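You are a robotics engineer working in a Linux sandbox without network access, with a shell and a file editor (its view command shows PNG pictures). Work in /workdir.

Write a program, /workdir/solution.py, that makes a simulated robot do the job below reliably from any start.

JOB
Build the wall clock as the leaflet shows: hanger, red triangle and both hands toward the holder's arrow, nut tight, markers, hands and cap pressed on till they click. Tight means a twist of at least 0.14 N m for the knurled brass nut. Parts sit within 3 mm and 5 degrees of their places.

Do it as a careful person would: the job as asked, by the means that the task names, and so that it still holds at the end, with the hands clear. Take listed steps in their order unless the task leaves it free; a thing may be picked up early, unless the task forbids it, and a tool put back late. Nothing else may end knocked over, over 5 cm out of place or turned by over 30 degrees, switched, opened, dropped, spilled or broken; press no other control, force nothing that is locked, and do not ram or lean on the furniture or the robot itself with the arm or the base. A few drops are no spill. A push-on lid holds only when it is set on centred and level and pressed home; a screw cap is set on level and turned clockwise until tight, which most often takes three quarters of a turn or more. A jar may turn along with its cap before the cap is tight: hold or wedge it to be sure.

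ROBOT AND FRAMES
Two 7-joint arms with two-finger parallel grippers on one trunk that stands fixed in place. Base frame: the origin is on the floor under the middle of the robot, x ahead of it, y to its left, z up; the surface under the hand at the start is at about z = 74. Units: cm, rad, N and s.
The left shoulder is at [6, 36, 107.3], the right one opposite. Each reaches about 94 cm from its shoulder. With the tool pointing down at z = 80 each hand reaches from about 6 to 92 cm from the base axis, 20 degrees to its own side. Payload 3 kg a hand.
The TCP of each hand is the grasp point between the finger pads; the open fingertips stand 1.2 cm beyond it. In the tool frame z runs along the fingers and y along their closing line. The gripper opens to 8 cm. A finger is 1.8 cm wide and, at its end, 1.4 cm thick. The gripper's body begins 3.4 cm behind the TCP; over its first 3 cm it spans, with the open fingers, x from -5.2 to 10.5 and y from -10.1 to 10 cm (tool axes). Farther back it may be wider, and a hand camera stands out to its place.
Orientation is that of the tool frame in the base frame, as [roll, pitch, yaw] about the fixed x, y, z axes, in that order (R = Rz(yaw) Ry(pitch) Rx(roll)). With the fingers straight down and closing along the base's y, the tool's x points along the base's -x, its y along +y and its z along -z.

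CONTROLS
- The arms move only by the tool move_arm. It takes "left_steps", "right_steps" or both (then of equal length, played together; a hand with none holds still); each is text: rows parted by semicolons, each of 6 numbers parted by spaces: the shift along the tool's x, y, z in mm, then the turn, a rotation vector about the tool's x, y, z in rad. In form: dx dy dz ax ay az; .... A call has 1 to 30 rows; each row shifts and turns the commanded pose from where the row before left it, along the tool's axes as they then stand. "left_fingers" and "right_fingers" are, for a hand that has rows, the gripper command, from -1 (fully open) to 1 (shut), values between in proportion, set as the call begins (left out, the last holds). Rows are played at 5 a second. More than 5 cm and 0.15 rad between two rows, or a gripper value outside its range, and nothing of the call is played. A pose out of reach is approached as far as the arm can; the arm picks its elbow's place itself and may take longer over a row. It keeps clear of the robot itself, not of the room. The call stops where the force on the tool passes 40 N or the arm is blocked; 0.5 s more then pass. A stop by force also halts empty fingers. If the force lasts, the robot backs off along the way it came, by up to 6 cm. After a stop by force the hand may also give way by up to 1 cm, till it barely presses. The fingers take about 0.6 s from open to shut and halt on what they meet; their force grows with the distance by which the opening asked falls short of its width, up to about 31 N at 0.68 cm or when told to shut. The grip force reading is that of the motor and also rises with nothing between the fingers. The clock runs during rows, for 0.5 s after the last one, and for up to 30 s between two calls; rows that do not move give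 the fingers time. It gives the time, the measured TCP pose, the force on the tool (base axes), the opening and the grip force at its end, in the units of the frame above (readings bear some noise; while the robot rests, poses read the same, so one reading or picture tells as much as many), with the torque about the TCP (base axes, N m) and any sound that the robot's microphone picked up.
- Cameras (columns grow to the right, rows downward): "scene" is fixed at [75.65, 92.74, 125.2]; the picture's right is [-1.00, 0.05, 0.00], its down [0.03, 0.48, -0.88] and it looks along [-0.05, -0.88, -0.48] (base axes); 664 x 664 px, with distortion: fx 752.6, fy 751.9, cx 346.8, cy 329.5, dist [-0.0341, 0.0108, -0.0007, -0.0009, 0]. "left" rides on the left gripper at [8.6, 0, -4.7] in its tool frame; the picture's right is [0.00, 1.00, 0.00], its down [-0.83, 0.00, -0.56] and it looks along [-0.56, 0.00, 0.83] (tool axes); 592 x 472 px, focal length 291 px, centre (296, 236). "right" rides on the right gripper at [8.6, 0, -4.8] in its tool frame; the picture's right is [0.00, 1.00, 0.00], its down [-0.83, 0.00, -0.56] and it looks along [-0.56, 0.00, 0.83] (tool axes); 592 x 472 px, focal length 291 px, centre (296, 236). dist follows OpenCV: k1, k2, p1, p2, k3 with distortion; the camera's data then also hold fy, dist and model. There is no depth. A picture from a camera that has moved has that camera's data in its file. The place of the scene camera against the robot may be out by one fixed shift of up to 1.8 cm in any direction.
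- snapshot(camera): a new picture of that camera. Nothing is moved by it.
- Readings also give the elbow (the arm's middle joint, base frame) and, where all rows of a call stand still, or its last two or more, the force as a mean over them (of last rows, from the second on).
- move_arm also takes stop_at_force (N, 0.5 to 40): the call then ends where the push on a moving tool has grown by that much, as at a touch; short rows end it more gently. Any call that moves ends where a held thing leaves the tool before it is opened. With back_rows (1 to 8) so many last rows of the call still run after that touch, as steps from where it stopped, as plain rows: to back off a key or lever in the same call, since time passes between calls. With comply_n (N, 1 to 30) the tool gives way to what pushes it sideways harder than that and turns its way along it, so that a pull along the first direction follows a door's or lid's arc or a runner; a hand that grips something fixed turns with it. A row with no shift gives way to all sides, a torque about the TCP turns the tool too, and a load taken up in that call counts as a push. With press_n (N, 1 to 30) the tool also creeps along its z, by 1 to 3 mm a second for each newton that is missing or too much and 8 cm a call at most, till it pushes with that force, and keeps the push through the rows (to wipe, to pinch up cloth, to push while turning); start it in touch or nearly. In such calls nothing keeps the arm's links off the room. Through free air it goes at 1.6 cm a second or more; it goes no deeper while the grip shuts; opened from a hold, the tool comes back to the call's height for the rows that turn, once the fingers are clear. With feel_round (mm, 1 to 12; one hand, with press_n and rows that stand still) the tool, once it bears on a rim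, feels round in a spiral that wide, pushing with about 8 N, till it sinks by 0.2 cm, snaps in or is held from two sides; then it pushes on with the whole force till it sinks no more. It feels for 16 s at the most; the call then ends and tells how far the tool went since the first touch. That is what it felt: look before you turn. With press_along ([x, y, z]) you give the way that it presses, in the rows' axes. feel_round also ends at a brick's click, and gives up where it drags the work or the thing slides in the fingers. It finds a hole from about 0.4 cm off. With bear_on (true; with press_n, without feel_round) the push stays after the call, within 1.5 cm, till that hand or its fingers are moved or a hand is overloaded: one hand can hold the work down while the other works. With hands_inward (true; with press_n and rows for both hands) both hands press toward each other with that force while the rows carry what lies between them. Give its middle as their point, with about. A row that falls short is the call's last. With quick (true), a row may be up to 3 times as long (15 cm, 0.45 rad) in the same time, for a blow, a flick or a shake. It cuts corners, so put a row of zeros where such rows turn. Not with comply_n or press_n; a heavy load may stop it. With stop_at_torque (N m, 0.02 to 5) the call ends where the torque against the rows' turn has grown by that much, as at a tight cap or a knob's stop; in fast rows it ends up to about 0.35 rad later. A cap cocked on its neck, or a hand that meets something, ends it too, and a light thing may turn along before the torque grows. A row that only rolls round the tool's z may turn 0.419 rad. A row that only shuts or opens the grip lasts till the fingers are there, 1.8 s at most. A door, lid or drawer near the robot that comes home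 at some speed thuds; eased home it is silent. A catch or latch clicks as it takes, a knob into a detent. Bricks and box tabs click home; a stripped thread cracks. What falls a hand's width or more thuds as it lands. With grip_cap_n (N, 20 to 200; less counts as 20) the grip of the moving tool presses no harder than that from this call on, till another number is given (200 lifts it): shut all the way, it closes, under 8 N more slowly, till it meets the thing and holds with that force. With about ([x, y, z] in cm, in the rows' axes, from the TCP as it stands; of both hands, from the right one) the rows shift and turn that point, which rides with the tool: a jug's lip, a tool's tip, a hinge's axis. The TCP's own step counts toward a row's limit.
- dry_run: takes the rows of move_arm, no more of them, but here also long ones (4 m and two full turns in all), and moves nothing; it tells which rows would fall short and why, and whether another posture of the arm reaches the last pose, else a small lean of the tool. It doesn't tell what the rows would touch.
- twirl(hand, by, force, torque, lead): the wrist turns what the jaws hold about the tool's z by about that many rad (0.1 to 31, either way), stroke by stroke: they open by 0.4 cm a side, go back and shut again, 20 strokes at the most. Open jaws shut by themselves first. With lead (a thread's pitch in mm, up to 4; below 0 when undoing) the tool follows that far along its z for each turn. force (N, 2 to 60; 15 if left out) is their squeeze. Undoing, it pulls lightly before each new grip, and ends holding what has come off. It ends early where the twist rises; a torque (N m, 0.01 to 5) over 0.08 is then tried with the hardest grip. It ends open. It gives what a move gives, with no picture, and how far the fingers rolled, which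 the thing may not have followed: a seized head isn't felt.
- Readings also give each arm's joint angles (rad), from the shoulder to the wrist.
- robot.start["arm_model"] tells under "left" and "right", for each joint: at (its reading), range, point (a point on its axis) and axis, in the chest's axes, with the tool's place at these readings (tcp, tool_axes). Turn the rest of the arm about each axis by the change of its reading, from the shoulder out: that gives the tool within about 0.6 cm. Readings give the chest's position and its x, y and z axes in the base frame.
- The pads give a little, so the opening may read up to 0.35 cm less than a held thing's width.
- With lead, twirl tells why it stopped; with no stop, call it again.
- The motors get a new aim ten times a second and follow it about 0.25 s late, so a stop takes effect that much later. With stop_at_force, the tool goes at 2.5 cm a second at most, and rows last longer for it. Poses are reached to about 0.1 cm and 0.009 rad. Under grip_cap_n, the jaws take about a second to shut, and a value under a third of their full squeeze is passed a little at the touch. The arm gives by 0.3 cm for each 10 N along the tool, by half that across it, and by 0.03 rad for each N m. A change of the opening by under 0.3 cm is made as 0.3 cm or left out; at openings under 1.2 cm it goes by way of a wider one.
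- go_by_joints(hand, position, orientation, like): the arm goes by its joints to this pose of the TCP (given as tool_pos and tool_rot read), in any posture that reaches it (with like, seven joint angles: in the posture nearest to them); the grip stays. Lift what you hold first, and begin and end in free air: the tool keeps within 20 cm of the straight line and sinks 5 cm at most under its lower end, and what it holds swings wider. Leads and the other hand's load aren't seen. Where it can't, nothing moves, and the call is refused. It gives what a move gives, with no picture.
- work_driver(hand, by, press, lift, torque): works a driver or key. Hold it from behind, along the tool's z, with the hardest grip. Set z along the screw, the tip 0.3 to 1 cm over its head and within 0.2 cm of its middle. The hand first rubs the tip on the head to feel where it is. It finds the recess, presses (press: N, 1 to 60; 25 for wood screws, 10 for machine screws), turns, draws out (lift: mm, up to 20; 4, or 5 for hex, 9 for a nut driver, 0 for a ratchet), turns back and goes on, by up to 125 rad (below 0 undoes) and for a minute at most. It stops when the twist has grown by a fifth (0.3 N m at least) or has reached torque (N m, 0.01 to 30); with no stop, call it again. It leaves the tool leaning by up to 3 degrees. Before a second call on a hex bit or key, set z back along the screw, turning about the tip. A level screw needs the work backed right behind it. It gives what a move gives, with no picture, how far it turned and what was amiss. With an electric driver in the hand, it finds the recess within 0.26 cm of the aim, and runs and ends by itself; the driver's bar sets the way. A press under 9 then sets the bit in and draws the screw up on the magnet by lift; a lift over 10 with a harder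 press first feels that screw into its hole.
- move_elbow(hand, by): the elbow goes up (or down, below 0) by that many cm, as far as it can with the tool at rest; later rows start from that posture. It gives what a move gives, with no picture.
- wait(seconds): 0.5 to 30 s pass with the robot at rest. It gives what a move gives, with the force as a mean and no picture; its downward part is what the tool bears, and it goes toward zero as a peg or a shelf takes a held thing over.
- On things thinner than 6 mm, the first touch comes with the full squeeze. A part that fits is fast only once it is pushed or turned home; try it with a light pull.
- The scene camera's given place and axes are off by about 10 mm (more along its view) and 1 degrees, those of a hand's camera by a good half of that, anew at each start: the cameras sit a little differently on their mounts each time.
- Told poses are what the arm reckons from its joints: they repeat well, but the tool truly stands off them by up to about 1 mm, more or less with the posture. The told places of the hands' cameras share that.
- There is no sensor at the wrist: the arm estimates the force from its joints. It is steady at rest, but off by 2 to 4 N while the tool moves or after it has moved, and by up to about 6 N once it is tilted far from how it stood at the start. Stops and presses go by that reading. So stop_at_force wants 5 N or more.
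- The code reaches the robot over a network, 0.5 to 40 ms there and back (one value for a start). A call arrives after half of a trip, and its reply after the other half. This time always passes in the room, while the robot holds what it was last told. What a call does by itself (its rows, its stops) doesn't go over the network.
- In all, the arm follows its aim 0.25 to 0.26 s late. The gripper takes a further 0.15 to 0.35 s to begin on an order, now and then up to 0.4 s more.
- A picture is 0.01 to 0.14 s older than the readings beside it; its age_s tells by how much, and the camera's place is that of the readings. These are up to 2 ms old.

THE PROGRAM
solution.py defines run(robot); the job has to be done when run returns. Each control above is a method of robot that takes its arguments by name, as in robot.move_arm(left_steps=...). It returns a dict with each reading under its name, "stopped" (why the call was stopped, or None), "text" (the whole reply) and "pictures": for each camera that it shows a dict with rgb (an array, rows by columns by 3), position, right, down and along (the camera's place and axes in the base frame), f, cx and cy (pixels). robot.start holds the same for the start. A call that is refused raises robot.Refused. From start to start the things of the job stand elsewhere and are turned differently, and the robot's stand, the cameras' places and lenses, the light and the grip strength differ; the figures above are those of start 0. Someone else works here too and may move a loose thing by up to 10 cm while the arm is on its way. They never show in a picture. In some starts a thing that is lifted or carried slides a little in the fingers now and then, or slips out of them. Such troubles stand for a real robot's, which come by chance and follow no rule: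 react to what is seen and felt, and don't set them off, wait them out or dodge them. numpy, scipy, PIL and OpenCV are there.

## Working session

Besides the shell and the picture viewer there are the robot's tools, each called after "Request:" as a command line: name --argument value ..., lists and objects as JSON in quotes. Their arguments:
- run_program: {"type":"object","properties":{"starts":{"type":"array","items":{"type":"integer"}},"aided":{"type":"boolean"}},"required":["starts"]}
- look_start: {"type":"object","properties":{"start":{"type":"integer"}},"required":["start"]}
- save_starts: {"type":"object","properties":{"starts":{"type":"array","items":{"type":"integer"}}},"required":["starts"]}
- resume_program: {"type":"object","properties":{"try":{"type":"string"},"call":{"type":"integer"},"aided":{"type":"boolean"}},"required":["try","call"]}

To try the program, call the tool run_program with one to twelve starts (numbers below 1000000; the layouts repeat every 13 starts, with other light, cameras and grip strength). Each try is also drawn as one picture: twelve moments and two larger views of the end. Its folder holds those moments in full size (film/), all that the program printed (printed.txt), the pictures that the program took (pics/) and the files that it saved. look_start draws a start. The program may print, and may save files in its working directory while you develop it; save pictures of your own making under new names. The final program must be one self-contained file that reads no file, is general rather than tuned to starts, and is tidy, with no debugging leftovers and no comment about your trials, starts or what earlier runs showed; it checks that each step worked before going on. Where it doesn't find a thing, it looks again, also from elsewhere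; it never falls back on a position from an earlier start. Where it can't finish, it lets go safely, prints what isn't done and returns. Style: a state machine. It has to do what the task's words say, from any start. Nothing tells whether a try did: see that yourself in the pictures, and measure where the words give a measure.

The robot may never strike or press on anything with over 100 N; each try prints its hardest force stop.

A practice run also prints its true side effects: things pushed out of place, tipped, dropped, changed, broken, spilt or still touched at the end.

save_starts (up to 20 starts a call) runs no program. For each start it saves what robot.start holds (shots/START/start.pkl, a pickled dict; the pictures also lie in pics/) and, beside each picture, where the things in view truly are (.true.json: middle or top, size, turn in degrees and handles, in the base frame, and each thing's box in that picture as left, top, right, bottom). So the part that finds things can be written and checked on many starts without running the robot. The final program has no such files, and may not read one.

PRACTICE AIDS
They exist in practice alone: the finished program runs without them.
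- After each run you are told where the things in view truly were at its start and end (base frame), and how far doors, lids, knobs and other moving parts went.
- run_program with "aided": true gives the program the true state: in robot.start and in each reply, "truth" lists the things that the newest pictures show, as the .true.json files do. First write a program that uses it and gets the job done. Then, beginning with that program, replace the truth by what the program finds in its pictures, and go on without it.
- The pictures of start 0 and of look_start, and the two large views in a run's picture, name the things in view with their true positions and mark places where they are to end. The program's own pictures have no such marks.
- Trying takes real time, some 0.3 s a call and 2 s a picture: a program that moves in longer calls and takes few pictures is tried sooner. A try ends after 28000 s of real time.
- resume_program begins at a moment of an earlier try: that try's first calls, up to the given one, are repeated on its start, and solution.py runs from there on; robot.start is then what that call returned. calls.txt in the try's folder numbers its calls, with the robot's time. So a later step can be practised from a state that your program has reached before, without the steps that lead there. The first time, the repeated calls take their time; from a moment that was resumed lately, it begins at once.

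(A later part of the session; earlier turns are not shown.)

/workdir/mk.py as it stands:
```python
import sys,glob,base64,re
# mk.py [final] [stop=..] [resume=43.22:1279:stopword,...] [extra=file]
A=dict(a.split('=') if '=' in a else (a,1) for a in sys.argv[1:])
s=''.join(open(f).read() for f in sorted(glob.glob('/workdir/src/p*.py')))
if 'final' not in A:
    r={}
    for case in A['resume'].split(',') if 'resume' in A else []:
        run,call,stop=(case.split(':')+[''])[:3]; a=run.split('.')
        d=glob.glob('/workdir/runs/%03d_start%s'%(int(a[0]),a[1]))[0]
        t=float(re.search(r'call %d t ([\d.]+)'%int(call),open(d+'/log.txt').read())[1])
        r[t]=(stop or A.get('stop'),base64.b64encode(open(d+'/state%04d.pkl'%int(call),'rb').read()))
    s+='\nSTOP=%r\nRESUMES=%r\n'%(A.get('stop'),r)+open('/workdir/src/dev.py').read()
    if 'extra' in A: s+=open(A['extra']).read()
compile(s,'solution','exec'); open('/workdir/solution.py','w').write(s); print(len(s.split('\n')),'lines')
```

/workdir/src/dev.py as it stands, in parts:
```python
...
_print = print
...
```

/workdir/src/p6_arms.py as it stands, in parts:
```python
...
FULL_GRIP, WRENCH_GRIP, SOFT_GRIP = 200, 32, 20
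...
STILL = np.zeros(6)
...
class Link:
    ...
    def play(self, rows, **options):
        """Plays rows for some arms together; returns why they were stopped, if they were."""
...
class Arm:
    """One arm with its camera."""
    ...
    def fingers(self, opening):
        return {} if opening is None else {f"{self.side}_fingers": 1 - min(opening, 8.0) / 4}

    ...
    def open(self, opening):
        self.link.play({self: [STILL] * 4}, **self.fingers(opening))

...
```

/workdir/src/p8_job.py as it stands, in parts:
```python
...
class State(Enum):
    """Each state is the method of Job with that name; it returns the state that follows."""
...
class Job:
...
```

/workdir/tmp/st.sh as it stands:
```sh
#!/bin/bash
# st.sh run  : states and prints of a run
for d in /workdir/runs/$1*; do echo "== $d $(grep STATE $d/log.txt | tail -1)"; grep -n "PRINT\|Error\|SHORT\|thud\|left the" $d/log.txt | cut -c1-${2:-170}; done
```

```bash
cd /workdir && grep -v "err\|SCAN" runs/061*/log.txt | cut -c1-150 | awk '!/l 3 \[/ || NR%6==0' | head -90
```

```text
STATE tighten_nut tightening the nut call 359 t 692.5
STATE tighten_nut tightening the nut call 359 t 692.5
   #360 l 7 [72.83 14.77 10.75] F [ 1.9 -1.4 -0.7] tz -0.04 op 3.17 0.0 left=0.2
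   LOOK v110 left [ 72.83  14.77  10.74 257.61   0.23  -0.09]
   MOVED clock movement [74.2, 14.9, 78.3] -90.0 0
   MOVED red rubber spacer [73.0, 14.9, 77.1] -69.0 0
   MOVED blue resin dial [72.9, 14.9, 77.8] -91.0 0
   MOVED steel washer [72.9, 14.9, 78.4] -123.0 0
   MOVED knurled brass nut [73.0, 14.9, 78.9] -56.0 0
   MOVED large gold marker [66.3, -3.9, 75.6] -93.0 0
   MOVED large gold marker [66.0, -8.1, 75.6] -93.0 0
   MOVED large gold marker [70.7, -4.2, 75.6] -93.0 0
   MOVED large gold marker [70.4, -8.4, 75.6] -93.0 0
   MOVED small white marker [65.8, -12.3, 75.6] -93.0 0
   MOVED small white marker [65.6, -16.5, 75.6] -93.0 0
   MOVED small white marker [65.3, -20.7, 75.6] -93.0 0
   MOVED small white marker [65.1, -24.9, 75.6] -93.0 0
   MOVED small white marker [70.2, -12.6, 75.6] -93.0 0
   MOVED small white marker [70.0, -16.7, 75.6] -93.0 0
   MOVED small white marker [69.7, -20.9, 75.6] -93.0 0
   FIT sight [110] [72.9  14.8   4.37  0.11  0.05 -0.95] d [ 0.01 -0.03  0.07  0.11  0.05  0.01] 0.98 T dial [72.9, 14.9, 77.8] -91.0 0
   #362 l 9 [72.97 14.87  5.93] F [ 0.7 -2.1 -0.4] tz 0.02 op 3.17 0.0 stop_at_force=12
   #363 l 8 [72.98 14.87  5.95] F [ 0.8 -2.1  0.2] tz 0.01 op 2.08 28.4 grip_cap_n=32 left=1.0
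   #364 l 3 [72.97 14.87  5.95] F [ 1.  -1.  -0.2] tz 0.16 op 2.08 28.3
   #370 l 3 [73.   14.9   5.93] F [ 0.6 -0.1 -0.6] tz 0.1 op 2.08 28.5
   #376 l 3 [72.93 14.96  5.95] F [-0.6  2.2 -0.3] tz 0.14 op 2.08 28.4
   #382 l 3 [72.94 15.    5.94] F [-1.   2.6  0.5] tz 0.11 op 2.08 28.7
   #388 l 3 [72.97 14.99  5.93] F [-1.5  3.5 -1. ] tz 0.13 op 2.08 28.8
   #394 l 4 [72.95 14.86  5.91] F [ 0.1 -0.4 -1.3] tz 0.02 op 3.17 0.0 left=0.2
   #395 l 13 [72.96 14.8   5.98] F [ 2.  -1.3 -1.1] tz 0.23 op 3.17 0.1
   #396 l 2 [72.91 14.89  6.01] F [ 0.7 -1.4 -0.7] tz 0.18 op 3.17 0.0 stop_at_force=12
   #397 l 8 [72.92 14.9   6.01] F [ 0.1 -2.3 -0.7] tz 0.09 op 2.0 28.9 grip_cap_n=32 left=1.0
   #400 l 3 [72.91 14.92  6.  ] F [1.3 0.3 0.3] tz 0.15 op 2.0 28.6
   #406 l 3 [72.9  14.93  5.97] F [ 0.1 -0.5 -2. ] tz 0.1 op 1.98 27.6
   #412 l 3 [72.9  14.97  5.97] F [ 2.   1.2 -1.1] tz 0.14 op 1.95 26.9
   #418 l 3 [72.94 14.99  5.96] F [ 1.7  3.5 -0.8] tz 0.0 op 1.95 26.2
   #424 l 3 [72.94 14.98  5.96] F [ 1.7  0.7 -0.1] tz 0.28 op 2.03 29.3
   #425 l 4 [72.91 14.87  5.95] F [ 1.1 -3.2 -1.4] tz 0.17 op 3.22 0.1 left=0.2
   #426 l 12 [72.94 14.9   5.97] F [ 0.2 -2.  -0.6] tz 0.24 op 3.22 0.1
   #427 l 2 [72.85 14.76  5.97] F [ 0.9 -1.3 -1.9] tz 0.11 op 3.22 0.2 stop_at_force=12
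   #428 l 8 [72.9  14.79  5.97] F [ 0.5 -2.  -2. ] tz 0.03 op 2.08 29.0 grip_cap_n=32 left=1.0
   #430 l 3 [72.85 14.81  5.98] F [ 2.3  1.7 -0.3] tz 0.04 op 2.03 27.3
   #434 l 4 [72.86 14.79  5.99] F [ 0.5 -0.5 -2. ] tz 0.02 op 3.25 0.1 left=0.2
   #435 l 5 [72.85 14.8  11.  ] F [ 0.7 -1.5 -1.6] tz -0.08 op 3.25 0.1
   LOOK v111 left [ 72.85  14.8   10.99 217.16  -0.     0.09]
   FIT sight [111] [72.9  14.93  4.35  0.06 -0.02 -2.52] d [ 0.01  0.14  0.05  0.06 -0.02 -1.57] 0.99 T spacer [73.0, 15.0, 77.1] -71.0 0
   #437 l 7 [72.82 14.77 10.99] F [ 0.6 -0.6 -0.3] tz 0.03 op 3.25 0.1
   #438 l 10 [72.92 14.78  5.9 ] F [ 0.7 -1.4 -0.4] tz 0.18 op 3.25 0.0 stop_at_force=12
   #439 l 8 [72.99 14.83  5.89] F [ 2.2 -0.3 -1.5] tz 0.14 op 2.05 44.1 grip_cap_n=200 left=1.0
   #440 l 15 [72.99 15.07  5.94] F [0.9 3.7 0.2] tz 0.29 op 2.05 44.1
PRINT aligning the dial: it has turned along with the nut
STATE recover aligning the dial call 440 t 802.9
   #441 l 4 [72.98 15.07  5.93] F [ 0.3 -1.2 -1.9] tz 0.21 op 3.25 0.1 left=0.19
   #442 l 7 [72.9  14.8  13.36] F [ 0.  -1.1 -2.5] tz -0.03 op 3.25 0.1
STATE check_dial aligning the dial call 442 t 807.0
   #443 l 6 [72.92 14.74 16.57] F [ 0.5 -1.2 -2.2] tz 0.05 op 3.25 0.0
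   LOOK v112 left [ 72.92  14.74  16.56 257.78  11.92  -0.02]
   FIT check_dial [112] [72.83 14.84  4.36  0.18  0.12 -0.85] d [-0.08 -0.09  0.01  0.12  0.14  1.68] 0.97 T dial [72.9, 14.9, 77.8] -91.0 0
STATE tighten_nut tightening the nut call 444 t 808.7
   #445 l 6 [72.83 14.84 10.74] F [-0.1 -1.2 -0.7] tz 0.13 op 3.25 0.0 left=0.2
   LOOK v113 left [ 72.83  14.84  10.73 257.5   -0.11   0.44]
   FIT sight [113] [72.85 14.83  4.34  0.11  0.07 -0.85] d [ 0.02 -0.01  0.04  0.11  0.07 -0.01] 0.97 T dial [72.9, 14.9, 77.8] -91.0 0
   #447 l 9 [72.83 14.85  5.96] F [ 0.4 -0.7  0. ] tz 0.1 op 3.25 0.0 stop_at_force=12
   #448 l 8 [72.88 14.87  5.95] F [ 4.5 -2.1 -0.5] tz 0.1 op 2.08 26.4 grip_cap_n=32 left=1.0
   #453 l 3 [72.84 14.87  5.94] F [ 0.4 -2.3 -1.4] tz 0.21 op 2.05 26.3
   #459 l 3 [72.8  14.95  5.91] F [-0.8  1.5 -0.4] tz 0.17 op 2.05 26.1
   #465 l 3 [72.85 15.04  5.91] F [ 4.5  1.6 -1.8] tz 0.36 op 1.95 25.1
   #471 l 4 [72.95 14.95  5.92] F [ 0.1 -0.8 -1. ] tz 0.05 op 3.25 0.1 left=0.2
   #472 l 10 [72.79 14.82  5.94] F [ 1.2 -1.  -0.9] tz -0.01 op 3.25 0.0
   #473 l 2 [72.8  14.83  5.95] F [ 1.2 -1.  -0.8] tz -0.02 op 3.25 0.0 stop_at_force=12
   #474 l 8 [72.89 14.88  5.95] F [-0.3 -2.1 -1.1] tz 0.05 op 2.08 26.5 grip_cap_n=32 left=1.0
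   #477 l 3 [72.89 14.88  5.97] F [ 0.9 -1.8 -1.5] tz -0.11 op 1.98 25.9
   #480 l 4 [72.85 14.87  5.94] F [ 1.7 -1.2 -1. ] tz 0.0 op 3.22 0.1 left=0.2
   #481 l 5 [72.88 14.83 11.  ] F [ 1.4 -1.9 -1.9] tz 0.01 op 3.22 0.1
   LOOK v114 left [ 72.88  14.83  10.99 217.1   -0.29  -0.21]
   FIT sight [114] [72.87 14.91  4.35  0.05 -0.03 -2.31] d [ 0.02  0.08  0.05  0.05 -0.03 -1.46] 1.00 T dial [72.9, 15.0, 77.8] -92.0 0
STATE find_part gold marker call 482 t 859.7
   #483 l 7 [72.93 14.81 18.44] F [ 1.3 -1.8 -1.4] tz 0.06 op 3.22 0.1
   #484 l 18 [59.16 66.01 23.94] F [ 1.1  0.2 -0.9] tz -0.05 op 3.22 0.0
PRINT not done: gold marker, gold marker, gold marker, gold marker, pressing the gold markers, white marker, white marker, white marker, white marker,
```

```bash
cd /workdir && python mk.py
```

```text
2421 lines
```

Request:
run_program --starts '[37,38,39,40,41,42,43,44]' --aided true

```text
start 37: the program ran to its end; ended at 1475 s after 878 calls; force stops 0; side effects: none; picture: runs/062_start37/film.png
truly, at the start (base frame, cm): clock movement middle [87.1, 37.5, 77.4], turned -15.0 degrees; red rubber spacer middle [81.3, -6.3, 75.8], turned -78.0 degrees; blue resin dial middle [65.7, 46.4, 80.5], turned -111.0 degrees; steel washer middle [82.6, -12.2, 75.7], turned -78.0 degrees; knurled brass nut middle [83.8, -18.0, 75.2], turned -78.0 degrees; large gold marker middle [62.6, -2.0, 75.6], turned -100.0 degrees; large gold marker middle [61.8, -6.1, 75.6], turned -100.0 degrees; large gold marker middle [66.9, -2.7, 75.6], turned -100.0 degrees; large gold marker middle [66.2, -6.9, 75.6], turned -100.0 degrees; small white marker middle [61.1, -10.3, 75.6], turned -100.0 degrees; small white marker middle [60.4, -14.4, 75.6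], turned -100.0 degrees; small white marker middle [59.6, -18.5, 75.6], turned -100.0 degrees; small white marker middle [58.9, -22.7, 75.6], turned -100.0 degrees; small white marker middle [65.4, -11.0, 75.6], turned -100.0 degrees; small white marker middle [64.7, -15.2, 75.6], turned -100.0 degrees; small white marker middle [64.0, -19.3, 75.6], turned -100.0 degrees
truly, at the end (base frame, cm): blue resin dial middle [73.0, 14.9, 77.8], turned -91.0 degrees; knurled brass nut middle [73.1, 15.0, 78.9], turned -90.0 degrees; large gold marker middle [80.8, 14.8, 78.5], turned -119.0 degrees; large gold marker middle [72.8, 7.1, 78.5], turned -100.0 degrees; large gold marker middle [73.2, 22.7, 78.5], turned -114.0 degrees; large gold marker middle [65.2, 15.1, 78.5], turned -78.0 degrees; small white marker middle [79.8, 18.7, 78.5], turned -72.0 degrees; small white marker middle [79.7, 10.9, 78.5], turned -79.0 degrees; small white marker middle [76.7, 8.1, 78.5], turned -87.0 degrees; small white marker middle [66.3, 19.0, 78.5], turned -76.0 degrees; small white marker middle [77.1, 21.6, 78.5], turned -70.0 degrees; small white marker middle [69.3, 21.8, 78.5], turned -75.0 degrees; small white marker middle [68.9, 8.3, 78.5], turned -84.0 degrees; small white marker middle [66.2, 11.2, 78.5], turned -65.0 degrees; short hour hand middle [74.9, 15.0, 79.8], turned -91.0 degrees; long minute hand middle [75.9, 14.9, 80.7], turned -91.0 degrees
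red spacer: the red spacer is not in the fingers
red spacer: the red spacer is not in the fingers
red spacer: the red spacer is not in the fingers
red spacer: the right arm was stopped: stopped in row 13 (right hand): the held thing left the tool; the commanded pose is now the measured one
red spacer: the left arm was stopped: stopped in row 5 (left hand): the force on the tool changed by as much as was asked; the commanded pose now lies
red spacer: the red spacer is not in the fingers
the clock is built

start 38: the program ran to its end; ended at 1223 s after 775 calls; force stops 0; side effects: none; picture: runs/062_start38/film.png
truly, at the start (base frame, cm): clock movement middle [82.8, 40.5, 77.4], turned -19.0 degrees; red rubber spacer middle [86.6, -8.5, 75.8], turned -92.0 degrees; blue resin dial middle [64.5, 40.4, 80.5], turned -70.0 degrees; steel washer middle [86.3, -14.5, 75.7], turned -92.0 degrees; knurled brass nut middle [86.1, -20.5, 75.2], turned -92.0 degrees; large gold marker middle [64.9, -9.6, 75.6], turned -97.0 degrees; large gold marker middle [64.5, -13.7, 75.6], turned -97.0 degrees; large gold marker middle [69.3, -10.1, 75.6], turned -97.0 degrees; large gold marker middle [68.8, -14.2, 75.6], turned -97.0 degrees; small white marker middle [64.0, -17.9, 75.6], turned -97.0 degrees; small white marker middle [63.5, -22.1, 75.6], turned -97.0 degrees; small white marker middle [63.0, -26.3, 75.6], turned -97.0 degrees; small white marker middle [62.6, -30.4, 75.6], turned -97.0 degrees; small white marker middle [68.4, -18.4, 75.6], turned -97.0 degrees; small white marker middle [67.9, -22.6, 75.6], turned -97.0 degrees; small white marker middle [67.4, -26.8, 75.6], turned -97.0 degrees
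truly, at the end (base frame, cm): blue resin dial middle [73.1, 15.0, 77.8], turned -90.0 degrees; knurled brass nut middle [73.0, 15.0, 78.9], turned -104.0 degrees; large gold marker middle [80.9, 14.9, 78.5], turned -59.0 degrees; large gold marker middle [73.1, 7.2, 78.5], turned -86.0 degrees; large gold marker middle [73.1, 22.8, 78.5], turned -55.0 degrees; large gold marker middle [65.3, 15.0, 78.5], turned -78.0 degrees; small white marker middle [79.9, 18.8, 78.5], turned -72.0 degrees; small white marker middle [79.8, 11.0, 78.5], turned -62.0 degrees; small white marker middle [77.0, 8.2, 78.5], turned -72.0 degrees; small white marker middle [66.3, 18.9, 78.5], turned -62.0 degrees; small white marker middle [77.0, 21.7, 78.5], turned -70.0 degrees; small white marker middle [69.2, 21.7, 78.5], turned -61.0 degrees; small white marker middle [69.2, 8.2, 78.5], turned -67.0 degrees; small white marker middle [66.3, 11.1, 78.5], turned -65.0 degrees; short hour hand middle [74.9, 15.0, 79.8], turned -91.0 degrees; long minute hand middle [75.9, 15.0, 80.7], turned -90.0 degrees
the clock is built

start 39: the program ran to its end; ended at 1361 s after 841 calls; force stops 0; side effects: none; picture: runs/062_start39/film.png
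truly, at the start (base frame, cm): clock movement middle [80.4, 40.3, 77.4], turned -22.0 degrees; red rubber spacer middle [83.4, -7.6, 75.8], turned -92.0 degrees; blue resin dial middle [63.3, 42.1, 80.5], turned -84.0 degrees; steel washer middle [83.3, -13.6, 75.7], turned -92.0 degrees; knurled brass nut middle [83.1, -19.6, 75.2], turned -92.0 degrees; large gold marker middle [64.7, -4.8, 75.6], turned -100.0 degrees; large gold marker middle [63.9, -9.0, 75.6], turned -100.0 degrees; large gold marker middle [69.0, -5.6, 75.6], turned -100.0 degrees; large gold marker middle [68.2, -9.8, 75.6], turned -100.0 degrees; small white marker middle [63.1, -13.1, 75.6], turned -100.0 degrees; small white marker middle [62.4, -17.2, 75.6], turned -100.0 degrees; small white marker middle [61.6, -21.4, 75.6], turned -100.0 degrees; small white marker middle [60.9, -25.5, 75.6], turned -100.0 degrees; small white marker middle [67.5, -13.9, 75.6], turned -100.0 degrees; small white marker middle [66.7, -18.0, 75.6], turned -100.0 degrees; small white marker middle [65.9, -22.2, 75.6], turned -100.0 degrees
truly, at the end (base frame, cm): blue resin dial middle [73.1, 14.9, 77.8], turned -91.0 degrees; knurled brass nut middle [73.1, 14.9, 78.9], turned -90.0 degrees; large gold marker middle [80.9, 14.8, 78.5], turned -75.0 degrees; large gold marker middle [73.0, 7.1, 78.5], turned -85.0 degrees; large gold marker middle [73.1, 22.7, 78.5], turned -129.0 degrees; large gold marker middle [65.3, 15.0, 78.5], turned -78.0 degrees; small white marker middle [79.9, 18.7, 78.5], turned -71.0 degrees; small white marker middle [79.8, 10.9, 78.5], turned -78.0 degrees; small white marker middle [69.2, 21.7, 78.5], turned -78.0 degrees; small white marker middle [76.9, 8.1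, 78.5], turned -73.0 degrees; small white marker middle [77.0, 21.6, 78.5], turned -72.0 degrees; small white marker middle [69.1, 8.2, 78.5], turned -7.0 degrees; small white marker middle [66.3, 18.8, 78.5], turned 75.0 degrees; small white marker middle [66.3, 11.0, 78.5], turned -66.0 degrees; short hour hand middle [74.9, 14.9, 79.8], turned -91.0 degrees; long minute hand middle [75.9, 14.9, 80.7], turned -91.0 degrees
nut: the nut is no longer where it was
white marker: the right arm was stopped: stopped in row 14 (right hand): the held thing left the tool; the commanded pose is now the measured one
white marker: the right arm was stopped: stopped in row 17 (right hand): the held thing left the tool; the commanded pose is now the measured one
the clock is built

start 40: the program ran to its end; ended at 1191 s after 740 calls; force stops 0; side effects: none; picture: runs/062_start40/film.png
truly, at the start (base frame, cm): clock movement middle [87.0, 35.8, 77.4], turned -45.0 degrees; red rubber spacer middle [85.9, -9.3, 75.8], turned -97.0 degrees; blue resin dial middle [64.6, 37.0, 80.5], turned -92.0 degrees; steel washer middle [85.1, -15.3, 75.7], turned -97.0 degrees; knurled brass nut middle [84.4, -21.2, 75.2], turned -97.0 degrees; large gold marker middle [64.7, -8.1, 75.6], turned -85.0 degrees; large gold marker middle [65.0, -12.3, 75.6], turned -85.0 degrees; large gold marker middle [69.1, -7.8, 75.6], turned -85.0 degrees; large gold marker middle [69.4, -12.0, 75.6], turned -85.0 degrees; small white marker middle [65.4, -16.5, 75.6], turned -85.0 degrees; small white marker middle [65.7, -20.7, 75.6], turned -85.0 degrees; small white marker middle [66.0, -24.9, 75.6], turned -85.0 degrees; small white marker middle [66.4, -29.1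, 75.6], turned -85.0 degrees; small white marker middle [69.7, -16.1, 75.6], turned -85.0 degrees; small white marker middle [70.1, -20.3, 75.6], turned -85.0 degrees; small white marker middle [70.4, -24.5, 75.6], turned -85.0 degrees
truly, at the end (base frame, cm): blue resin dial middle [73.0, 15.0, 77.8], turned -89.0 degrees; knurled brass nut middle [73.1, 15.0, 78.9], turned -115.0 degrees; large gold marker middle [80.8, 15.1, 78.5], turned -60.0 degrees; large gold marker middle [73.2, 7.2, 78.5], turned -72.0 degrees; large gold marker middle [72.9, 22.8, 78.5], turned -55.0 degrees; large gold marker middle [65.2, 14.9, 78.5], turned -62.0 degrees; small white marker middle [79.7, 19.0, 78.5], turned -56.0 degrees; small white marker middle [79.9, 11.2, 78.5], turned -64.0 degrees; small white marker middle [77.1, 8.3, 78.5], turned -56.0 degrees; small white marker middle [66.2, 18.8, 78.5], turned -47.0 degrees; small white marker middle [76.8, 21.8, 78.5], turned -55.0 degrees; small white marker middle [69.0, 21.7, 78.5], turned -60.0 degrees; small white marker middle [69.3, 8.2, 78.5], turned -54.0 degrees; small white marker middle [66.4, 11.0, 78.5], turned -52.0 degrees; short hour hand middle [74.9, 15.1, 79.8], turned -90.0 degrees; long minute hand middle [75.9, 15.1, 80.7], turned -89.0 degrees
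cap: the cap is no longer where it was
the clock is built

start 41: the program ran to its end; ended at 1268 s after 781 calls; force stops 0; side effects: none; picture: runs/062_start41/film.png
truly, at the start (base frame, cm): clock movement middle [86.8, 37.9, 77.4], turned -18.0 degrees; red rubber spacer middle [84.8, -3.5, 75.8], turned -88.0 degrees; blue resin dial middle [66.9, 44.7, 80.5], turned -129.0 degrees; steel washer middle [85.0, -9.5, 75.7], turned -88.0 degrees; knurled brass nut middle [85.2, -15.5, 75.2], turned -88.0 degrees; large gold marker middle [60.4, -0.5, 75.6], turned -91.0 degrees; large gold marker middle [60.3, -4.7, 75.6], turned -91.0 degrees; large gold marker middle [64.8, -0.6, 75.6], turned -91.0 degrees; large gold marker middle [64.7, -4.8, 75.6], turned -91.0 degrees; small white marker middle [60.3, -8.9, 75.6], turned -91.0 degrees; small white marker middle [60.2, -13.1, 75.6], turned -91.0 degrees; small white marker middle [60.1, -17.3, 75.6], turned -91.0 degrees; small white marker middle [60.0, -21.5, 75.6], turned -91.0 degrees; small white marker middle [64.7, -9.0, 75.6], turned -91.0 degrees; small white marker middle [64.6, -13.2, 75.6], turned -91.0 degrees; small white marker middle [64.5, -17.4, 75.6], turned -91.0 degrees
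truly, at the end (base frame, cm): blue resin dial middle [73.0, 15.1, 77.8], turned -89.0 degrees; knurled brass nut middle [73.1, 15.1, 78.9], turned -114.0 degrees; large gold marker middle [80.8, 15.2, 78.5], turned -58.0 degrees; large gold marker middle [73.1, 7.3, 78.5], turned -85.0 degrees; large gold marker middle [72.9, 22.9, 78.5], turned -54.0 degrees; large gold marker middle [65.2, 15.0, 78.5], turned -77.0 degrees; small white marker middle [79.7, 19.1, 78.5], turned -58.0 degrees; small white marker middle [79.8, 11.3, 78.5], turned -63.0 degrees; small white marker middle [77.0, 8.4, 78.5], turned -71.0 degrees; small white marker middle [66.2, 19.0, 78.5], turned -61.0 degrees; small white marker middle [76.8, 21.9, 78.5], turned -71.0 degrees; small white marker middle [69.0, 21.8, 78.5], turned -62.0 degrees; small white marker middle [69.2, 8.3, 78.5], turned -69.0 degrees; small white marker middle [66.3, 11.2, 78.5], turned -66.0 degrees; short hour hand middle [74.9, 15.1, 79.8], turned -91.0 degrees; long minute hand middle [75.9, 15.1, 80.7], turned -90.0 degrees
dial: the hands were stopped: stopped in row 3 (right hand): the force on the tool changed by as much as was asked; the commanded pose now lies on the
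the clock is built

start 42: the program ran to its end; ended at 1293 s after 806 calls; force stops 0; side effects: none; picture: runs/062_start42/film.png
truly, at the start (base frame, cm): clock movement middle [81.7, 41.7, 77.4], turned -7.0 degrees; red rubber spacer middle [84.6, -0.6, 75.8], turned -93.0 degrees; blue resin dial middle [61.0, 40.0, 80.5], turned -135.0 degrees; steel washer middle [84.2, -6.6, 75.7], turned -93.0 degrees; knurled brass nut middle [83.9, -12.6, 75.2], turned -93.0 degrees; large gold marker middle [65.1, -1.4, 75.6], turned -102.0 degrees; large gold marker middle [64.2, -5.5, 75.6], turned -102.0 degrees; large gold marker middle [69.4, -2.3, 75.6], turned -102.0 degrees; large gold marker middle [68.5, -6.4, 75.6], turned -102.0 degrees; small white marker middle [63.4, -9.6, 75.6], turned -102.0 degrees; small white marker middle [62.5, -13.7, 75.6], turned -102.0 degrees; small white marker middle [61.6, -17.8, 75.6], turned -102.0 degrees; small white marker middle [60.8, -21.9, 75.6], turned -102.0 degrees; small white marker middle [67.7, -10.5, 75.6], turned -102.0 degrees; small white marker middle [66.8, -14.6, 75.6], turned -102.0 degrees; small white marker middle [65.9, -18.7, 75.6], turned -102.0 degrees
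truly, at the end (base frame, cm): blue resin dial middle [73.1, 15.0, 77.8], turned -92.0 degrees; knurled brass nut middle [73.1, 15.0, 78.9], turned -109.0 degrees; large gold marker middle [80.9, 14.7, 78.5], turned -120.0 degrees; large gold marker middle [72.8, 7.2, 78.5], turned -101.0 degrees; large gold marker middle [73.4, 22.8, 78.5], turned -130.0 degrees; large gold marker middle [65.3, 15.3, 78.5], turned -78.0 degrees; small white marker middle [80.0, 18.6, 78.5], turned -72.0 degrees; small white marker middle [79.7, 10.8, 78.5], turned -78.0 degrees; small white marker middle [76.7, 8.1, 78.5], turned -85.0 degrees; small white marker middle [66.5, 19.2, 78.5], turned -76.0 degrees; small white marker middle [77.3, 21.6, 78.5], turned -71.0 degrees; small white marker middle [69.5, 21.9, 78.5], turned -75.0 degrees; small white marker middle [68.9, 8.4, 78.5], turned -83.0 degrees; small white marker middle [66.2, 11.4, 78.5], turned -78.0 degrees; short hour hand middle [74.9, 14.9, 79.8], turned -92.0 degrees; long minute hand middle [75.9, 14.9, 80.7], turned -92.0 degrees
red spacer: the red spacer is not in the fingers
red spacer: the red spacer is not in the fingers
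the clock is built

start 43: the program ran to its end; ended at 1203 s after 745 calls; force stops 0; side effects: none; picture: runs/062_start43/film.png
truly, at the start (base frame, cm): clock movement middle [84.4, 42.8, 77.4], turned -38.0 degrees; red rubber spacer middle [80.0, -9.6, 75.8], turned -80.0 degrees; blue resin dial middle [64.9, 35.5, 80.5], turned -94.0 degrees; steel washer middle [81.1, -15.5, 75.7], turned -80.0 degrees; knurled brass nut middle [82.2, -21.4, 75.2], turned -80.0 degrees; large gold marker middle [59.4, -5.5, 75.6], turned -86.0 degrees; large gold marker middle [59.6, -9.7, 75.6], turned -86.0 degrees; large gold marker middle [63.8, -5.3, 75.6], turned -86.0 degrees; large gold marker middle [64.0, -9.5, 75.6], turned -86.0 degrees; small white marker middle [59.9, -13.9, 75.6], turned -86.0 degrees; small white marker middle [60.1, -18.1, 75.6], turned -86.0 degrees; small white marker middle [60.4, -22.3, 75.6], turned -86.0 degrees; small white marker middle [60.7, -26.5, 75.6], turned -86.0 degrees; small white marker middle [64.3, -13.7, 75.6], turned -86.0 degrees; small white marker middle [64.5, -17.8, 75.6], turned -86.0 degrees; small white marker middle [64.8, -22.0, 75.6], turned -86.0 degrees
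truly, at the end (base frame, cm): blue resin dial middle [73.0, 15.0, 77.8], turned -91.0 degrees; knurled brass nut middle [73.1, 15.1, 78.9], turned -87.0 degrees; large gold marker middle [80.8, 14.9, 78.5], turned -59.0 degrees; large gold marker middle [72.8, 7.2, 78.5], turned -85.0 degrees; large gold marker middle [73.2, 22.8, 78.5], turned -54.0 degrees; large gold marker middle [65.2, 15.2, 78.5], turned -62.0 degrees; small white marker middle [79.8, 18.8, 78.5], turned -57.0 degrees; small white marker middle [79.7, 11.0, 78.5], turned -64.0 degrees; small white marker middle [76.8, 8.2, 78.5], turned -71.0 degrees; small white marker middle [66.3, 19.1, 78.5], turned -46.0 degrees; small white marker middle [77.0, 21.7, 78.5], turned -56.0 degrees; small white marker middle [69.2, 21.9, 78.5], turned -61.0 degrees; small white marker middle [69.0, 8.4, 78.5], turned -67.0 degrees; small white marker middle [66.2, 11.3, 78.5], turned -52.0 degrees; short hour hand middle [74.9, 15.0, 79.8], turned -91.0 degrees; long minute hand middle [75.9, 15.0, 80.7], turned -91.0 degrees
red spacer: the red spacer is not in the fingers
the clock is built

start 44: the program ran to its end; ended at 1201 s after 760 calls; force stops 0; side effects: none; picture: runs/062_start44/film.png
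truly, at the start (base frame, cm): clock movement middle [86.9, 34.6, 77.4], turned -16.0 degrees; red rubber spacer middle [84.6, -5.6, 75.8], turned -91.0 degrees; blue resin dial middle [64.2, 39.2, 80.5], turned -129.0 degrees; steel washer middle [84.5, -11.6, 75.7], turned -91.0 degrees; knurled brass nut middle [84.5, -17.6, 75.2], turned -91.0 degrees; large gold marker middle [59.1, -1.3, 75.6], turned -87.0 degrees; large gold marker middle [59.3, -5.5, 75.6], turned -87.0 degrees; large gold marker middle [63.5, -1.1, 75.6], turned -87.0 degrees; large gold marker middle [63.7, -5.3, 75.6], turned -87.0 degrees; small white marker middle [59.5, -9.7, 75.6], turned -87.0 degrees; small white marker middle [59.8, -13.9, 75.6], turned -87.0 degrees; small white marker middle [60.0, -18.1, 75.6], turned -87.0 degrees; small white marker middle [60.2, -22.3, 75.6], turned -87.0 degrees; small white marker middle [63.9, -9.5, 75.6], turned -87.0 degrees; small white marker middle [64.1, -13.7, 75.6], turned -87.0 degrees; small white marker middle [64.4, -17.9, 75.6], turned -87.0 degrees
truly, at the end (base frame, cm): blue resin dial middle [73.1, 15.0, 77.8], turned -91.0 degrees; knurled brass nut middle [73.1, 15.1, 78.9], turned -102.0 degrees; large gold marker middle [80.9, 14.9, 78.5], turned -59.0 degrees; large gold marker middle [73.0, 7.2, 78.5], turned -86.0 degrees; large gold marker middle [73.2, 22.8, 78.5], turned -54.0 degrees; large gold marker middle [65.3, 15.2, 78.5], turned -77.0 degrees; small white marker middle [79.9, 18.8, 78.5], turned -57.0 degrees; small white marker middle [79.8, 11.0, 78.5], turned -64.0 degrees; small white marker middle [76.9, 8.2, 78.5], turned -71.0 degrees; small white marker middle [66.4, 19.1, 78.5], turned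 -61.0 degrees; small white marker middle [77.1, 21.7, 78.5], turned -55.0 degrees; small white marker middle [69.3, 21.9, 78.5], turned -61.0 degrees; small white marker middle [69.1, 8.4, 78.5], turned -69.0 degrees; small white marker middle [66.3, 11.3, 78.5], turned -66.0 degrees; short hour hand middle [74.9, 15.1, 79.8], turned -91.0 degrees; long minute hand middle [75.9, 15.0, 80.7], turned -91.0 degrees
minute hand: the minute hand is no longer where it was
the clock is built
```

```bash
cd /workdir && tmp/st.sh 062 130
```

```text
== /workdir/runs/062_start37 STATE inspect last inspection call 872 t 1456.6
142:   #92 r 8 [81.38 -6.36  2.69] F [-1.7 -1.4  2.2] tz -0.04 op 2.17 23.3 grip_cap_n=200 right=0.4 STOP stopped in row 3 (right 
143:PRINT red spacer: the red spacer is not in the fingers
164:   #104 r 8 [81.44 -6.34  2.73] F [-1.   0.4  2.8] tz -0.15 op 2.17 23.0 grip_cap_n=200 right=0.4 STOP stopped in row 4 (right
165:PRINT red spacer: the red spacer is not in the fingers
186:   #116 r 8 [81.48 -6.31  2.94] F [-0.7  0.1  2.9] tz 0.0 op 2.17 22.4 grip_cap_n=200 right=0.4 STOP stopped in row 4 (right h
187:PRINT red spacer: the red spacer is not in the fingers
213:   #132 r 19 [74.96 10.23  9.54] F [-1.5  0.4  0.9] tz -0.06 op 2.28 0.0 STOP stopped in row 13 (right hand): the held thing l
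214:PRINT red spacer: the right arm was stopped: stopped in row 13 (right hand): the held thing left the tool; the commanded pose 
250:PRINT red spacer: the left arm was stopped: stopped in row 5 (left hand): the force on the tool changed by as much as was aske
288:   #169 l 8 [75.39  8.83  2.78] F [ 2.  -5.   2.9] tz 0.05 op 2.43 0.5 grip_cap_n=200 left=0.4 HEARD thud
289:PRINT red spacer: the red spacer is not in the fingers
1603:PRINT the clock is built
== /workdir/runs/062_start38 STATE inspect last inspection call 769 t 1204.5
1415:PRINT the clock is built
== /workdir/runs/062_start39 STATE inspect last inspection call 835 t 1343.1
365:PRINT nut: the nut is no longer where it was
943:   #549 r 28 [67.79  2.55  7.42] F [-0.4 -0.7 -0.3] tz 0.26 op 0.0 29.9 STOP stopped in row 14 (right hand): the held thing le
944:PRINT white marker: the right arm was stopped: stopped in row 14 (right hand): the held thing left the tool; the commanded pos
1077:   #618 r 22 [75.3   4.02  7.7 ] F [-0.1 -1.4  1.6] tz 0.33 op 0.0 30.5 STOP stopped in row 17 (right hand): the held thing l
1078:PRINT white marker: the right arm was stopped: stopped in row 17 (right hand): the held thing left the tool; the commanded po
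1520:PRINT the clock is built
== /workdir/runs/062_start40 STATE inspect last inspection call 734 t 1172.4
1235:PRINT cap: the cap is no longer where it was
1334:PRINT the clock is built
== /workdir/runs/062_start41 STATE inspect last inspection call 775 t 1250.1
297:PRINT dial: the hands were stopped: stopped in row 3 (right hand): the force on the tool changed by as much as was asked; the 
1424:PRINT the clock is built
== /workdir/runs/062_start42 STATE inspect last inspection call 800 t 1275.1
133:   #92 r 8 [84.53 -0.62  2.73] F [-1.6 -2.   1.5] tz 0.11 op 2.4 0.5 grip_cap_n=200 right=0.4 STOP stopped in row 6 (right han
134:PRINT red spacer: the red spacer is not in the fingers
174:PRINT red spacer: the red spacer is not in the fingers
1474:PRINT the clock is built
== /workdir/runs/062_start43 STATE inspect last inspection call 739 t 1184.5
142:   #92 r 8 [79.85 -9.6   2.53] F [ 0.5 -1.2  1. ] tz 0.19 op 2.1 27.9 grip_cap_n=200 right=0.4 STOP stopped in row 5 (right ha
143:PRINT red spacer: the red spacer is not in the fingers
1356:PRINT the clock is built
== /workdir/runs/062_start44 STATE inspect last inspection call 754 t 1182.7
1205:PRINT minute hand: the minute hand is no longer where it was
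1390:PRINT the clock is built
```

```bash
cd /workdir && sed -n '128,143p;150,165p;198,214p' runs/062_start37/log.txt | grep -v "err" | cut -c1-230; echo; sed -n '124,134p;150,174p' runs/062_start42/log.txt | grep -v "err" | cut -c1-200; echo;  sed -n '136,143p' runs/062_start43/log.txt | grep -v "err" | cut -c1-230; grep -h -A1 "grip_cap_n=200 right=0.4\|grip_cap_n=200 left=0.4" runs/06[2]*/log.txt runs/05[17]*/log.txt | grep "grip_cap" | sed 's/.*op/op/' | cut -c1-70
```

```text
   FIT check_movement [31, 32] [73.05 14.99  0.91 -0.15 -0.19  0.94] d [ 0.02  0.03 -0.03 -0.15 -0.19  0.84] 0.91 T movement [74.2, 15.1, 78.3] -89.0 0
STATE find_part red spacer call 84 t 155.3
   #85 l 19 [59.05 66.11 24.08] F [ 0.1 -1.1 -1.9] tz 0.07 op 8.02 0.1
   #86 dry_run every row is in reach
   GRASP right [81.38 -6.32  2.71 27.13 20.05 -0.  ] lean after 0.35 w 2.8 4.1 [0. 0. 2.] cpu 1.3
STATE pick_part red spacer call 86 t 160.9
   #87 r 21 [81.47 -6.23  7.71] F [0.1 0.1 1.3] tz -0.07 op 4.1 0.1 right=-0.02
   LOOK v033 right [81.39 -6.26  7.73 27.22 19.88  0.09]
   FIT pick_part [33] [ 81.3   -6.35   1.64   0.     0.   -77.87] d [-0.08 -0.03 -0.    0.    0.    0.  ] 0.95 T spacer [81.3, -6.3, 75.8] -78.0 0
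   #89 r 5 [81.34 -6.35  4.65] F [ 0.2 -0.6  2.1] tz -0.05 op 4.1 0.1
   LOOK v034 right [81.26 -6.38  4.67 27.22 20.28  0.09]
   FIT pick_part [33, 34] [ 81.29  -6.36   1.64   0.     0.   -77.87] d [-0.01 -0.01 -0.    0.    0.    0.  ] 0.95 T spacer [81.3, -6.3, 75.8] -78.0 0
   #91 r 6 [81.37 -6.35  2.69] F [0.3 0.  2.7] tz -0.06 op 4.1 0.0 stop_at_force=12
   #92 r 8 [81.38 -6.36  2.69] F [-1.7 -1.4  2.2] tz -0.04 op 2.17 23.3 grip_cap_n=200 right=0.4 STOP stopped in row 3 (right hand): the held thing left the tool; the commanded pose is now the measured one
PRINT red spacer: the red spacer is not in the fingers
   FIT find_board [35] [ 80.58 -15.67   0.84   0.     0.   -77.88] d [-0.07  0.18  0.04  0.    0.    0.12] 1.00 
   FIT find_board [35] [ 62.95 -12.66   1.46   0.     0.    79.91] d [-0.09 -0.06  0.06  0.    0.   -1.09] 1.00 
   #97 go_by_joints (None, 'right', array([ 0.5,  0.9, -0.2,  1.2, -0.1,  0.8, -2.3]))
   #98 dry_run every row is in reach
   GRASP right [ 81.38  -6.29   2.71 -17.88  20.05  -0.  ] lean after 0.35 w 2.8 4.1 [0. 0. 2.] cpu 1.3
STATE pick_part red spacer call 98 t 181.0
   #99 r 7 [81.39 -6.27  7.67] F [0.8 0.  1.2] tz 0.01 op 4.1 0.0 right=-0.02
   LOOK v036 right [ 81.31  -6.3    7.69 -17.76  20.11  -0.32]
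   FIT pick_part [36] [ 81.34  -6.35   1.64   0.     0.   -77.88] d [-0.03 -0.06 -0.01  0.    0.    0.  ] 0.91 T spacer [81.3, -6.3, 75.8] -85.0 0
   #101 r 4 [81.43 -6.33  4.67] F [ 0.1 -0.8 -0.5] tz -0.06 op 4.1 0.0
   LOOK v037 right [ 81.35  -6.36   4.69 -17.76  20.11  -0.32]
   FIT pick_part [36, 37] [ 81.33  -6.35   1.64   0.     0.   -77.88] d [-0.01  0.    0.    0.    0.    0.  ] 0.91 T spacer [81.3, -6.3, 75.8] -85.0 0
   #103 r 6 [81.43 -6.33  2.72] F [-0.8  0.3  2.7] tz -0.15 op 4.1 0.1 stop_at_force=12
   #104 r 8 [81.44 -6.34  2.73] F [-1.   0.4  2.8] tz -0.15 op 2.17 23.0 grip_cap_n=200 right=0.4 STOP stopped in row 4 (right hand): the held thing left the tool; the commanded pose is now the measured one
PRINT red spacer: the red spacer is not in the fingers
   #123 dry_run every row is in reach
   GRASP right [81.6  -6.22  2.71 27.82 20.05 -0.  ] lean after 0.35 w 2.8 4.1 [0. 0. 2.] cpu 1.4
STATE pick_part red spacer call 123 t 227.9
   #124 r 7 [81.63 -6.11  7.71] F [2.2 0.1 1.4] tz -0.1 op 4.1 0.1 right=-0.02
   LOOK v042 right [81.55 -6.14  7.73 28.02 20.11 -0.09]
   FIT pick_part [42] [ 81.48  -6.35   1.63   0.     0.   -77.18] d [-0.12 -0.13 -0.01  0.    0.    0.  ] 0.93 T spacer [81.5, -6.3, 75.8] -86.0 0
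   #126 r 5 [81.54 -6.34  4.68] F [ 1.  -1.2  0.6] tz 0.0 op 4.1 0.1
   LOOK v043 right [81.46 -6.37  4.7  27.62 20.   -0.02]
   FIT pick_part [42, 43] [ 81.47  -6.36   1.63   0.     0.   -77.18] d [-0.01 -0.01 -0.    0.    0.    0.  ] 0.94 T spacer [81.5, -6.3, 75.8] -86.0 0
   #128 r 7 [81.57 -6.33  2.77] F [ 0.2 -0.7  2.1] tz 0.01 op 4.1 0.0 stop_at_force=12
   #129 r 8 [81.57 -6.34  2.67] F [ 0.  -0.2  2.3] tz -0.03 op 2.43 5.4 grip_cap_n=200 right=0.4
   #130 r 4 [81.57 -6.3   4.67] F [ 0.9 -0.2 -0.6] tz 0.02 op 2.43 5.4
STATE carry_part red spacer call 130 t 237.8
   #131 dry_run every row is in reach
   #132 r 19 [74.96 10.23  9.54] F [-1.5  0.4  0.9] tz -0.06 op 2.28 0.0 STOP stopped in row 13 (right hand): the held thing left the tool; the commanded pose is now the measured one
PRINT red spacer: the right arm was stopped: stopped in row 13 (right hand): the held thing left the tool; the commanded pose is now the measured one

STATE pick_part red spacer call 86 t 153.4
   #87 r 23 [84.69 -0.76  7.48] F [-1.6 -0.5 -1.9] tz -0.14 op 4.06 0.1 right=-0.02
   LOOK v033 right [84.77 -0.68  7.53 26.99 28.02 -0.38]
   FIT pick_part [33] [ 84.58  -0.51   1.66   0.     0.   267.04] d [ 0.07  0.01 -0.    0.    0.    0.  ] 0.89 T spacer [84.6, -0.6, 75.8] -93.0 0
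   #89 r 4 [84.5  -0.63  4.59] F [-1.4  0.3  0.1] tz 0.03 op 4.06 0.0
   LOOK v034 right [84.58 -0.55  4.64 26.59 28.07  0.44]
   FIT pick_part [33, 34] [ 84.57  -0.52   1.65   0.     0.   267.04] d [-0.01 -0.   -0.    0.    0.    0.  ] 0.90 T spacer [84.6, -0.6, 75.8] -93.0 0
   #91 r 6 [84.53 -0.62  2.73] F [-1.6 -2.1  1.6] tz 0.12 op 4.06 0.0 stop_at_force=12
   #92 r 8 [84.53 -0.62  2.73] F [-1.6 -2.   1.5] tz 0.11 op 2.4 0.5 grip_cap_n=200 right=0.4 STOP stopped in row 6 (right hand): the held thing left the tool; the commanded pose is now the measured o
PRINT red spacer: the red spacer is not in the fingers
   MEAS [37, 38] [82.84 -4.19  0.76  0.    0.    0.  ] d [ 0.    0.02 -0.14  0.    0.    0.  ] 0.93 T spacer [82.8, -4.3, 75.0] 64.0 180
   SCAN examine [37, 38] [82.84 -4.19  0.76  0.    0.    0.  ] 0.80 T spacer [82.8, -4.3, 75.0] 64.0 180
   MEAS [37, 38] [ 82.84  -4.19   0.75   1.02  -1.05 180.  ] d [-0.06  0.03 -0.63  1.02 19.    0.  ] 0.89 T spacer [82.8, -4.3, 75.0] 64.0 180
   SCAN examine [37, 38] [ 82.84  -4.19   0.75   1.02  -1.05 180.  ] 0.79 T spacer [82.8, -4.3, 75.0] 64.0 180
   MEAS [37, 38] [ 82.84  -4.19   0.75  -0.07  -0.2  120.  ] d [-0.03  0.09 -0.63 17.3   9.83  0.  ] 0.91 T spacer [82.8, -4.3, 75.0] 64.0 180
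   SCAN examine [37, 38] [ 82.84  -4.19   0.75  -0.07  -0.2  120.  ] 0.81 T spacer [82.8, -4.3, 75.0] 64.0 180
   MEAS [37, 38] [ 82.84  -4.2    0.76  -1.08  -0.62 112.5 ] d [-0.04  0.14 -1.04 35.98 14.73  0.  ] 0.92 T spacer [82.8, -4.3, 75.0] 64.0 180
   SCAN examine [37, 38] [ 82.84  -4.2    0.76  -1.08  -0.62 112.5 ] 0.77 T spacer [82.8, -4.3, 75.0] 64.0 180
   #103 dry_run every row is in reach
   GRASP right [ 82.84  -4.19   2.46 -30.    36.1   -0.  ] lean after 0.63 w 2.8 4.1 [0. 0. 2.] cpu 1.0
STATE pick_part red spacer call 103 t 182.9
   #104 r 10 [82.74 -4.31  7.44] F [-1.4 -0.3 -1.3] tz 0.08 op 4.1 0.0 right=-0.02
   LOOK v039 right [ 82.82  -4.23   7.49 -30.31  36.04   0.21]
   FIT pick_part [39] [82.88 -4.19  0.89  0.    0.    0.  ] d [ 0.04 -0.   -0.01  0.    0.    0.  ] 0.93 T spacer [82.8, -4.3, 75.0] 64.0 180
   #106 r 5 [82.8  -4.22  4.37] F [-2.2  1.3 -0.8] tz -0.1 op 4.1 0.0
   LOOK v040 right [ 82.88  -4.14   4.42 -30.31  36.04   0.21]
   FIT pick_part [39, 40] [82.87 -4.2   0.88  0.    0.    0.  ] d [-0.01 -0.01 -0.01  0.    0.    0.  ] 0.93 T spacer [82.8, -4.3, 75.0] 64.0 180
   #108 r 5 [82.77 -4.26  2.81] F [-3.2 -0.9 -0.5] tz 0.14 op 4.1 0.1 stop_at_force=12
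   #109 r 8 [82.74 -4.23  2.78] F [-3.3 -1.3 -1.4] tz 0.11 op 4.1 0.2 stop_at_force=5 STOP stopped in row 4 (right hand): the force on the tool changed by as much as was asked; the commanded pose now 
   #110 r 8 [82.69 -4.2   2.72] F [-1.   0.7 -1.2] tz 0.02 op 4.1 0.8 stop_at_force=7 STOP stopped in row 6 (right hand): the force on the tool changed by as much as was asked; the commanded pose now 
   #111 r 8 [82.79 -4.27  2.72] F [-1.5  0.3 -1.8] tz 0.09 op 2.4 0.0 grip_cap_n=200 right=0.4
PRINT red spacer: the red spacer is not in the fingers

   FIT pick_part [33] [ 80.03  -9.48   1.62   0.     0.   -79.73] d [ 0.07  0.02 -0.    0.    0.    0.  ] 0.95 T spacer [80.0, -9.6, 75.8] -80.0 0
   #89 r 5 [79.87 -9.66  4.65] F [ 0.1 -0.8  1.5] tz 0.09 op 4.09 0.1
   LOOK v034 right [80.01 -9.53  4.73 25.21 20.11 -0.21]
   FIT pick_part [33, 34] [ 80.03  -9.49   1.62   0.     0.   -79.73] d [ 0.01 -0.01 -0.    0.    0.    0.  ] 0.94 T spacer [80.0, -9.6, 75.8] -80.0 0
   #91 r 7 [79.86 -9.6   2.53] F [ 0.5 -1.3  1. ] tz 0.19 op 4.09 0.1 stop_at_force=12
   #92 r 8 [79.85 -9.6   2.53] F [ 0.5 -1.2  1. ] tz 0.19 op 2.1 27.9 grip_cap_n=200 right=0.4 STOP stopped in row 5 (right hand): the held thing left the tool; the commanded pose is now the measured one
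PRINT red spacer: the red spacer is not in the fingers
opped in row 3 (right hand): the held thing left the tool; the command
opped in row 4 (right hand): the held thing left the tool; the command
opped in row 4 (right hand): the held thing left the tool; the command
op 2.43 5.4 grip_cap_n=200 right=0.4
op 2.43 0.5 grip_cap_n=200 left=0.4 HEARD thud
op 2.58 7.1 grip_cap_n=200 left=0.4
op 2.48 3.8 grip_cap_n=200 right=0.4
op 2.55 5.7 grip_cap_n=200 right=0.4
op 2.55 5.3 grip_cap_n=200 right=0.4
op 2.5 2.9 grip_cap_n=200 right=0.4
opped in row 6 (right hand): the held thing left the tool; the command
op 2.4 0.0 grip_cap_n=200 right=0.4
op 2.5 2.9 grip_cap_n=200 right=0.4
opped in row 5 (right hand): the held thing left the tool; the command
op 2.48 4.0 grip_cap_n=200 right=0.4
op 2.55 4.8 grip_cap_n=200 right=0.4
op 2.52 5.8 grip_cap_n=200 right=0.4
op 2.48 3.9 grip_cap_n=200 right=0.4
op 2.55 6.8 grip_cap_n=200 right=0.4
op 2.53 5.0 grip_cap_n=200 right=0.4
op 2.48 4.0 grip_cap_n=200 right=0.4
op 2.53 6.8 grip_cap_n=200 right=0.4
op 2.52 4.3 grip_cap_n=200 right=0.4
op 2.58 6.7 grip_cap_n=200 left=0.4
op 2.5 2.9 grip_cap_n=200 right=0.4
op 2.64 6.3 grip_cap_n=200 left=0.4
op 2.48 3.9 grip_cap_n=200 left=0.4
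op 2.5 3.3 grip_cap_n=200 right=0.4
op 2.5 3.6 grip_cap_n=200 left=0.4
op 2.52 5.5 grip_cap_n=200 right=0.4
op 2.55 5.5 grip_cap_n=200 right=0.4
op 2.55 5.6 grip_cap_n=200 left=0.4
op 2.57 3.7 grip_cap_n=200 right=0.4
op 2.6 5.5 grip_cap_n=200 left=0.4
```

```bash
cd /workdir && grep -h "STATE find_part red" runs/062_start{37,42,43}/log.txt | head -20 | grep "call 8"; cat > tmp/sp.py <<'E'
_pick = Job.pick_part
def HOOK(job, name):
    if name == 'carry_part' or name == 'recover':
        arm = job.grasp.hold.arm
        return State.DONE
_grip = Arm.grip
def grip(self, force=FULL_GRIP, opening=0.0):
    def show(tag):
        r = self.link.reply; _print(tag, r[self.side + '_opening'], r[self.side + '_grasp_force'], (r['stopped'] or '')[:20])
    for tag, cap, pre in (('cap20', 20, None), ('cap200', 200, None), ('two20', 20, 3.0), ('two200', 200, 3.0)) * 2:
        if pre: self.link.play({self: [STILL] * 4}, grip_cap_n=cap, **self.fingers(pre))
        self.link.play({self: [STILL] * 8}, grip_cap_n=cap, **self.fingers(opening)); show(tag)
        if self.link.reply['stopped']:
            self.link.play({self: [STILL] * 8}, grip_cap_n=cap, **self.fingers(opening)); show('   again')
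        self.open(4.1)
    _grip(self, force, opening)
Arm.grip = grip
E
python mk.py "resume=62.37:84,62.42:84,62.43:84" extra=tmp/sp.py
```

```text
STATE find_part red spacer call 84 t 155.3
STATE find_part red spacer call 84 t 147.8
STATE find_part red spacer call 84 t 153.9
2438 lines
```

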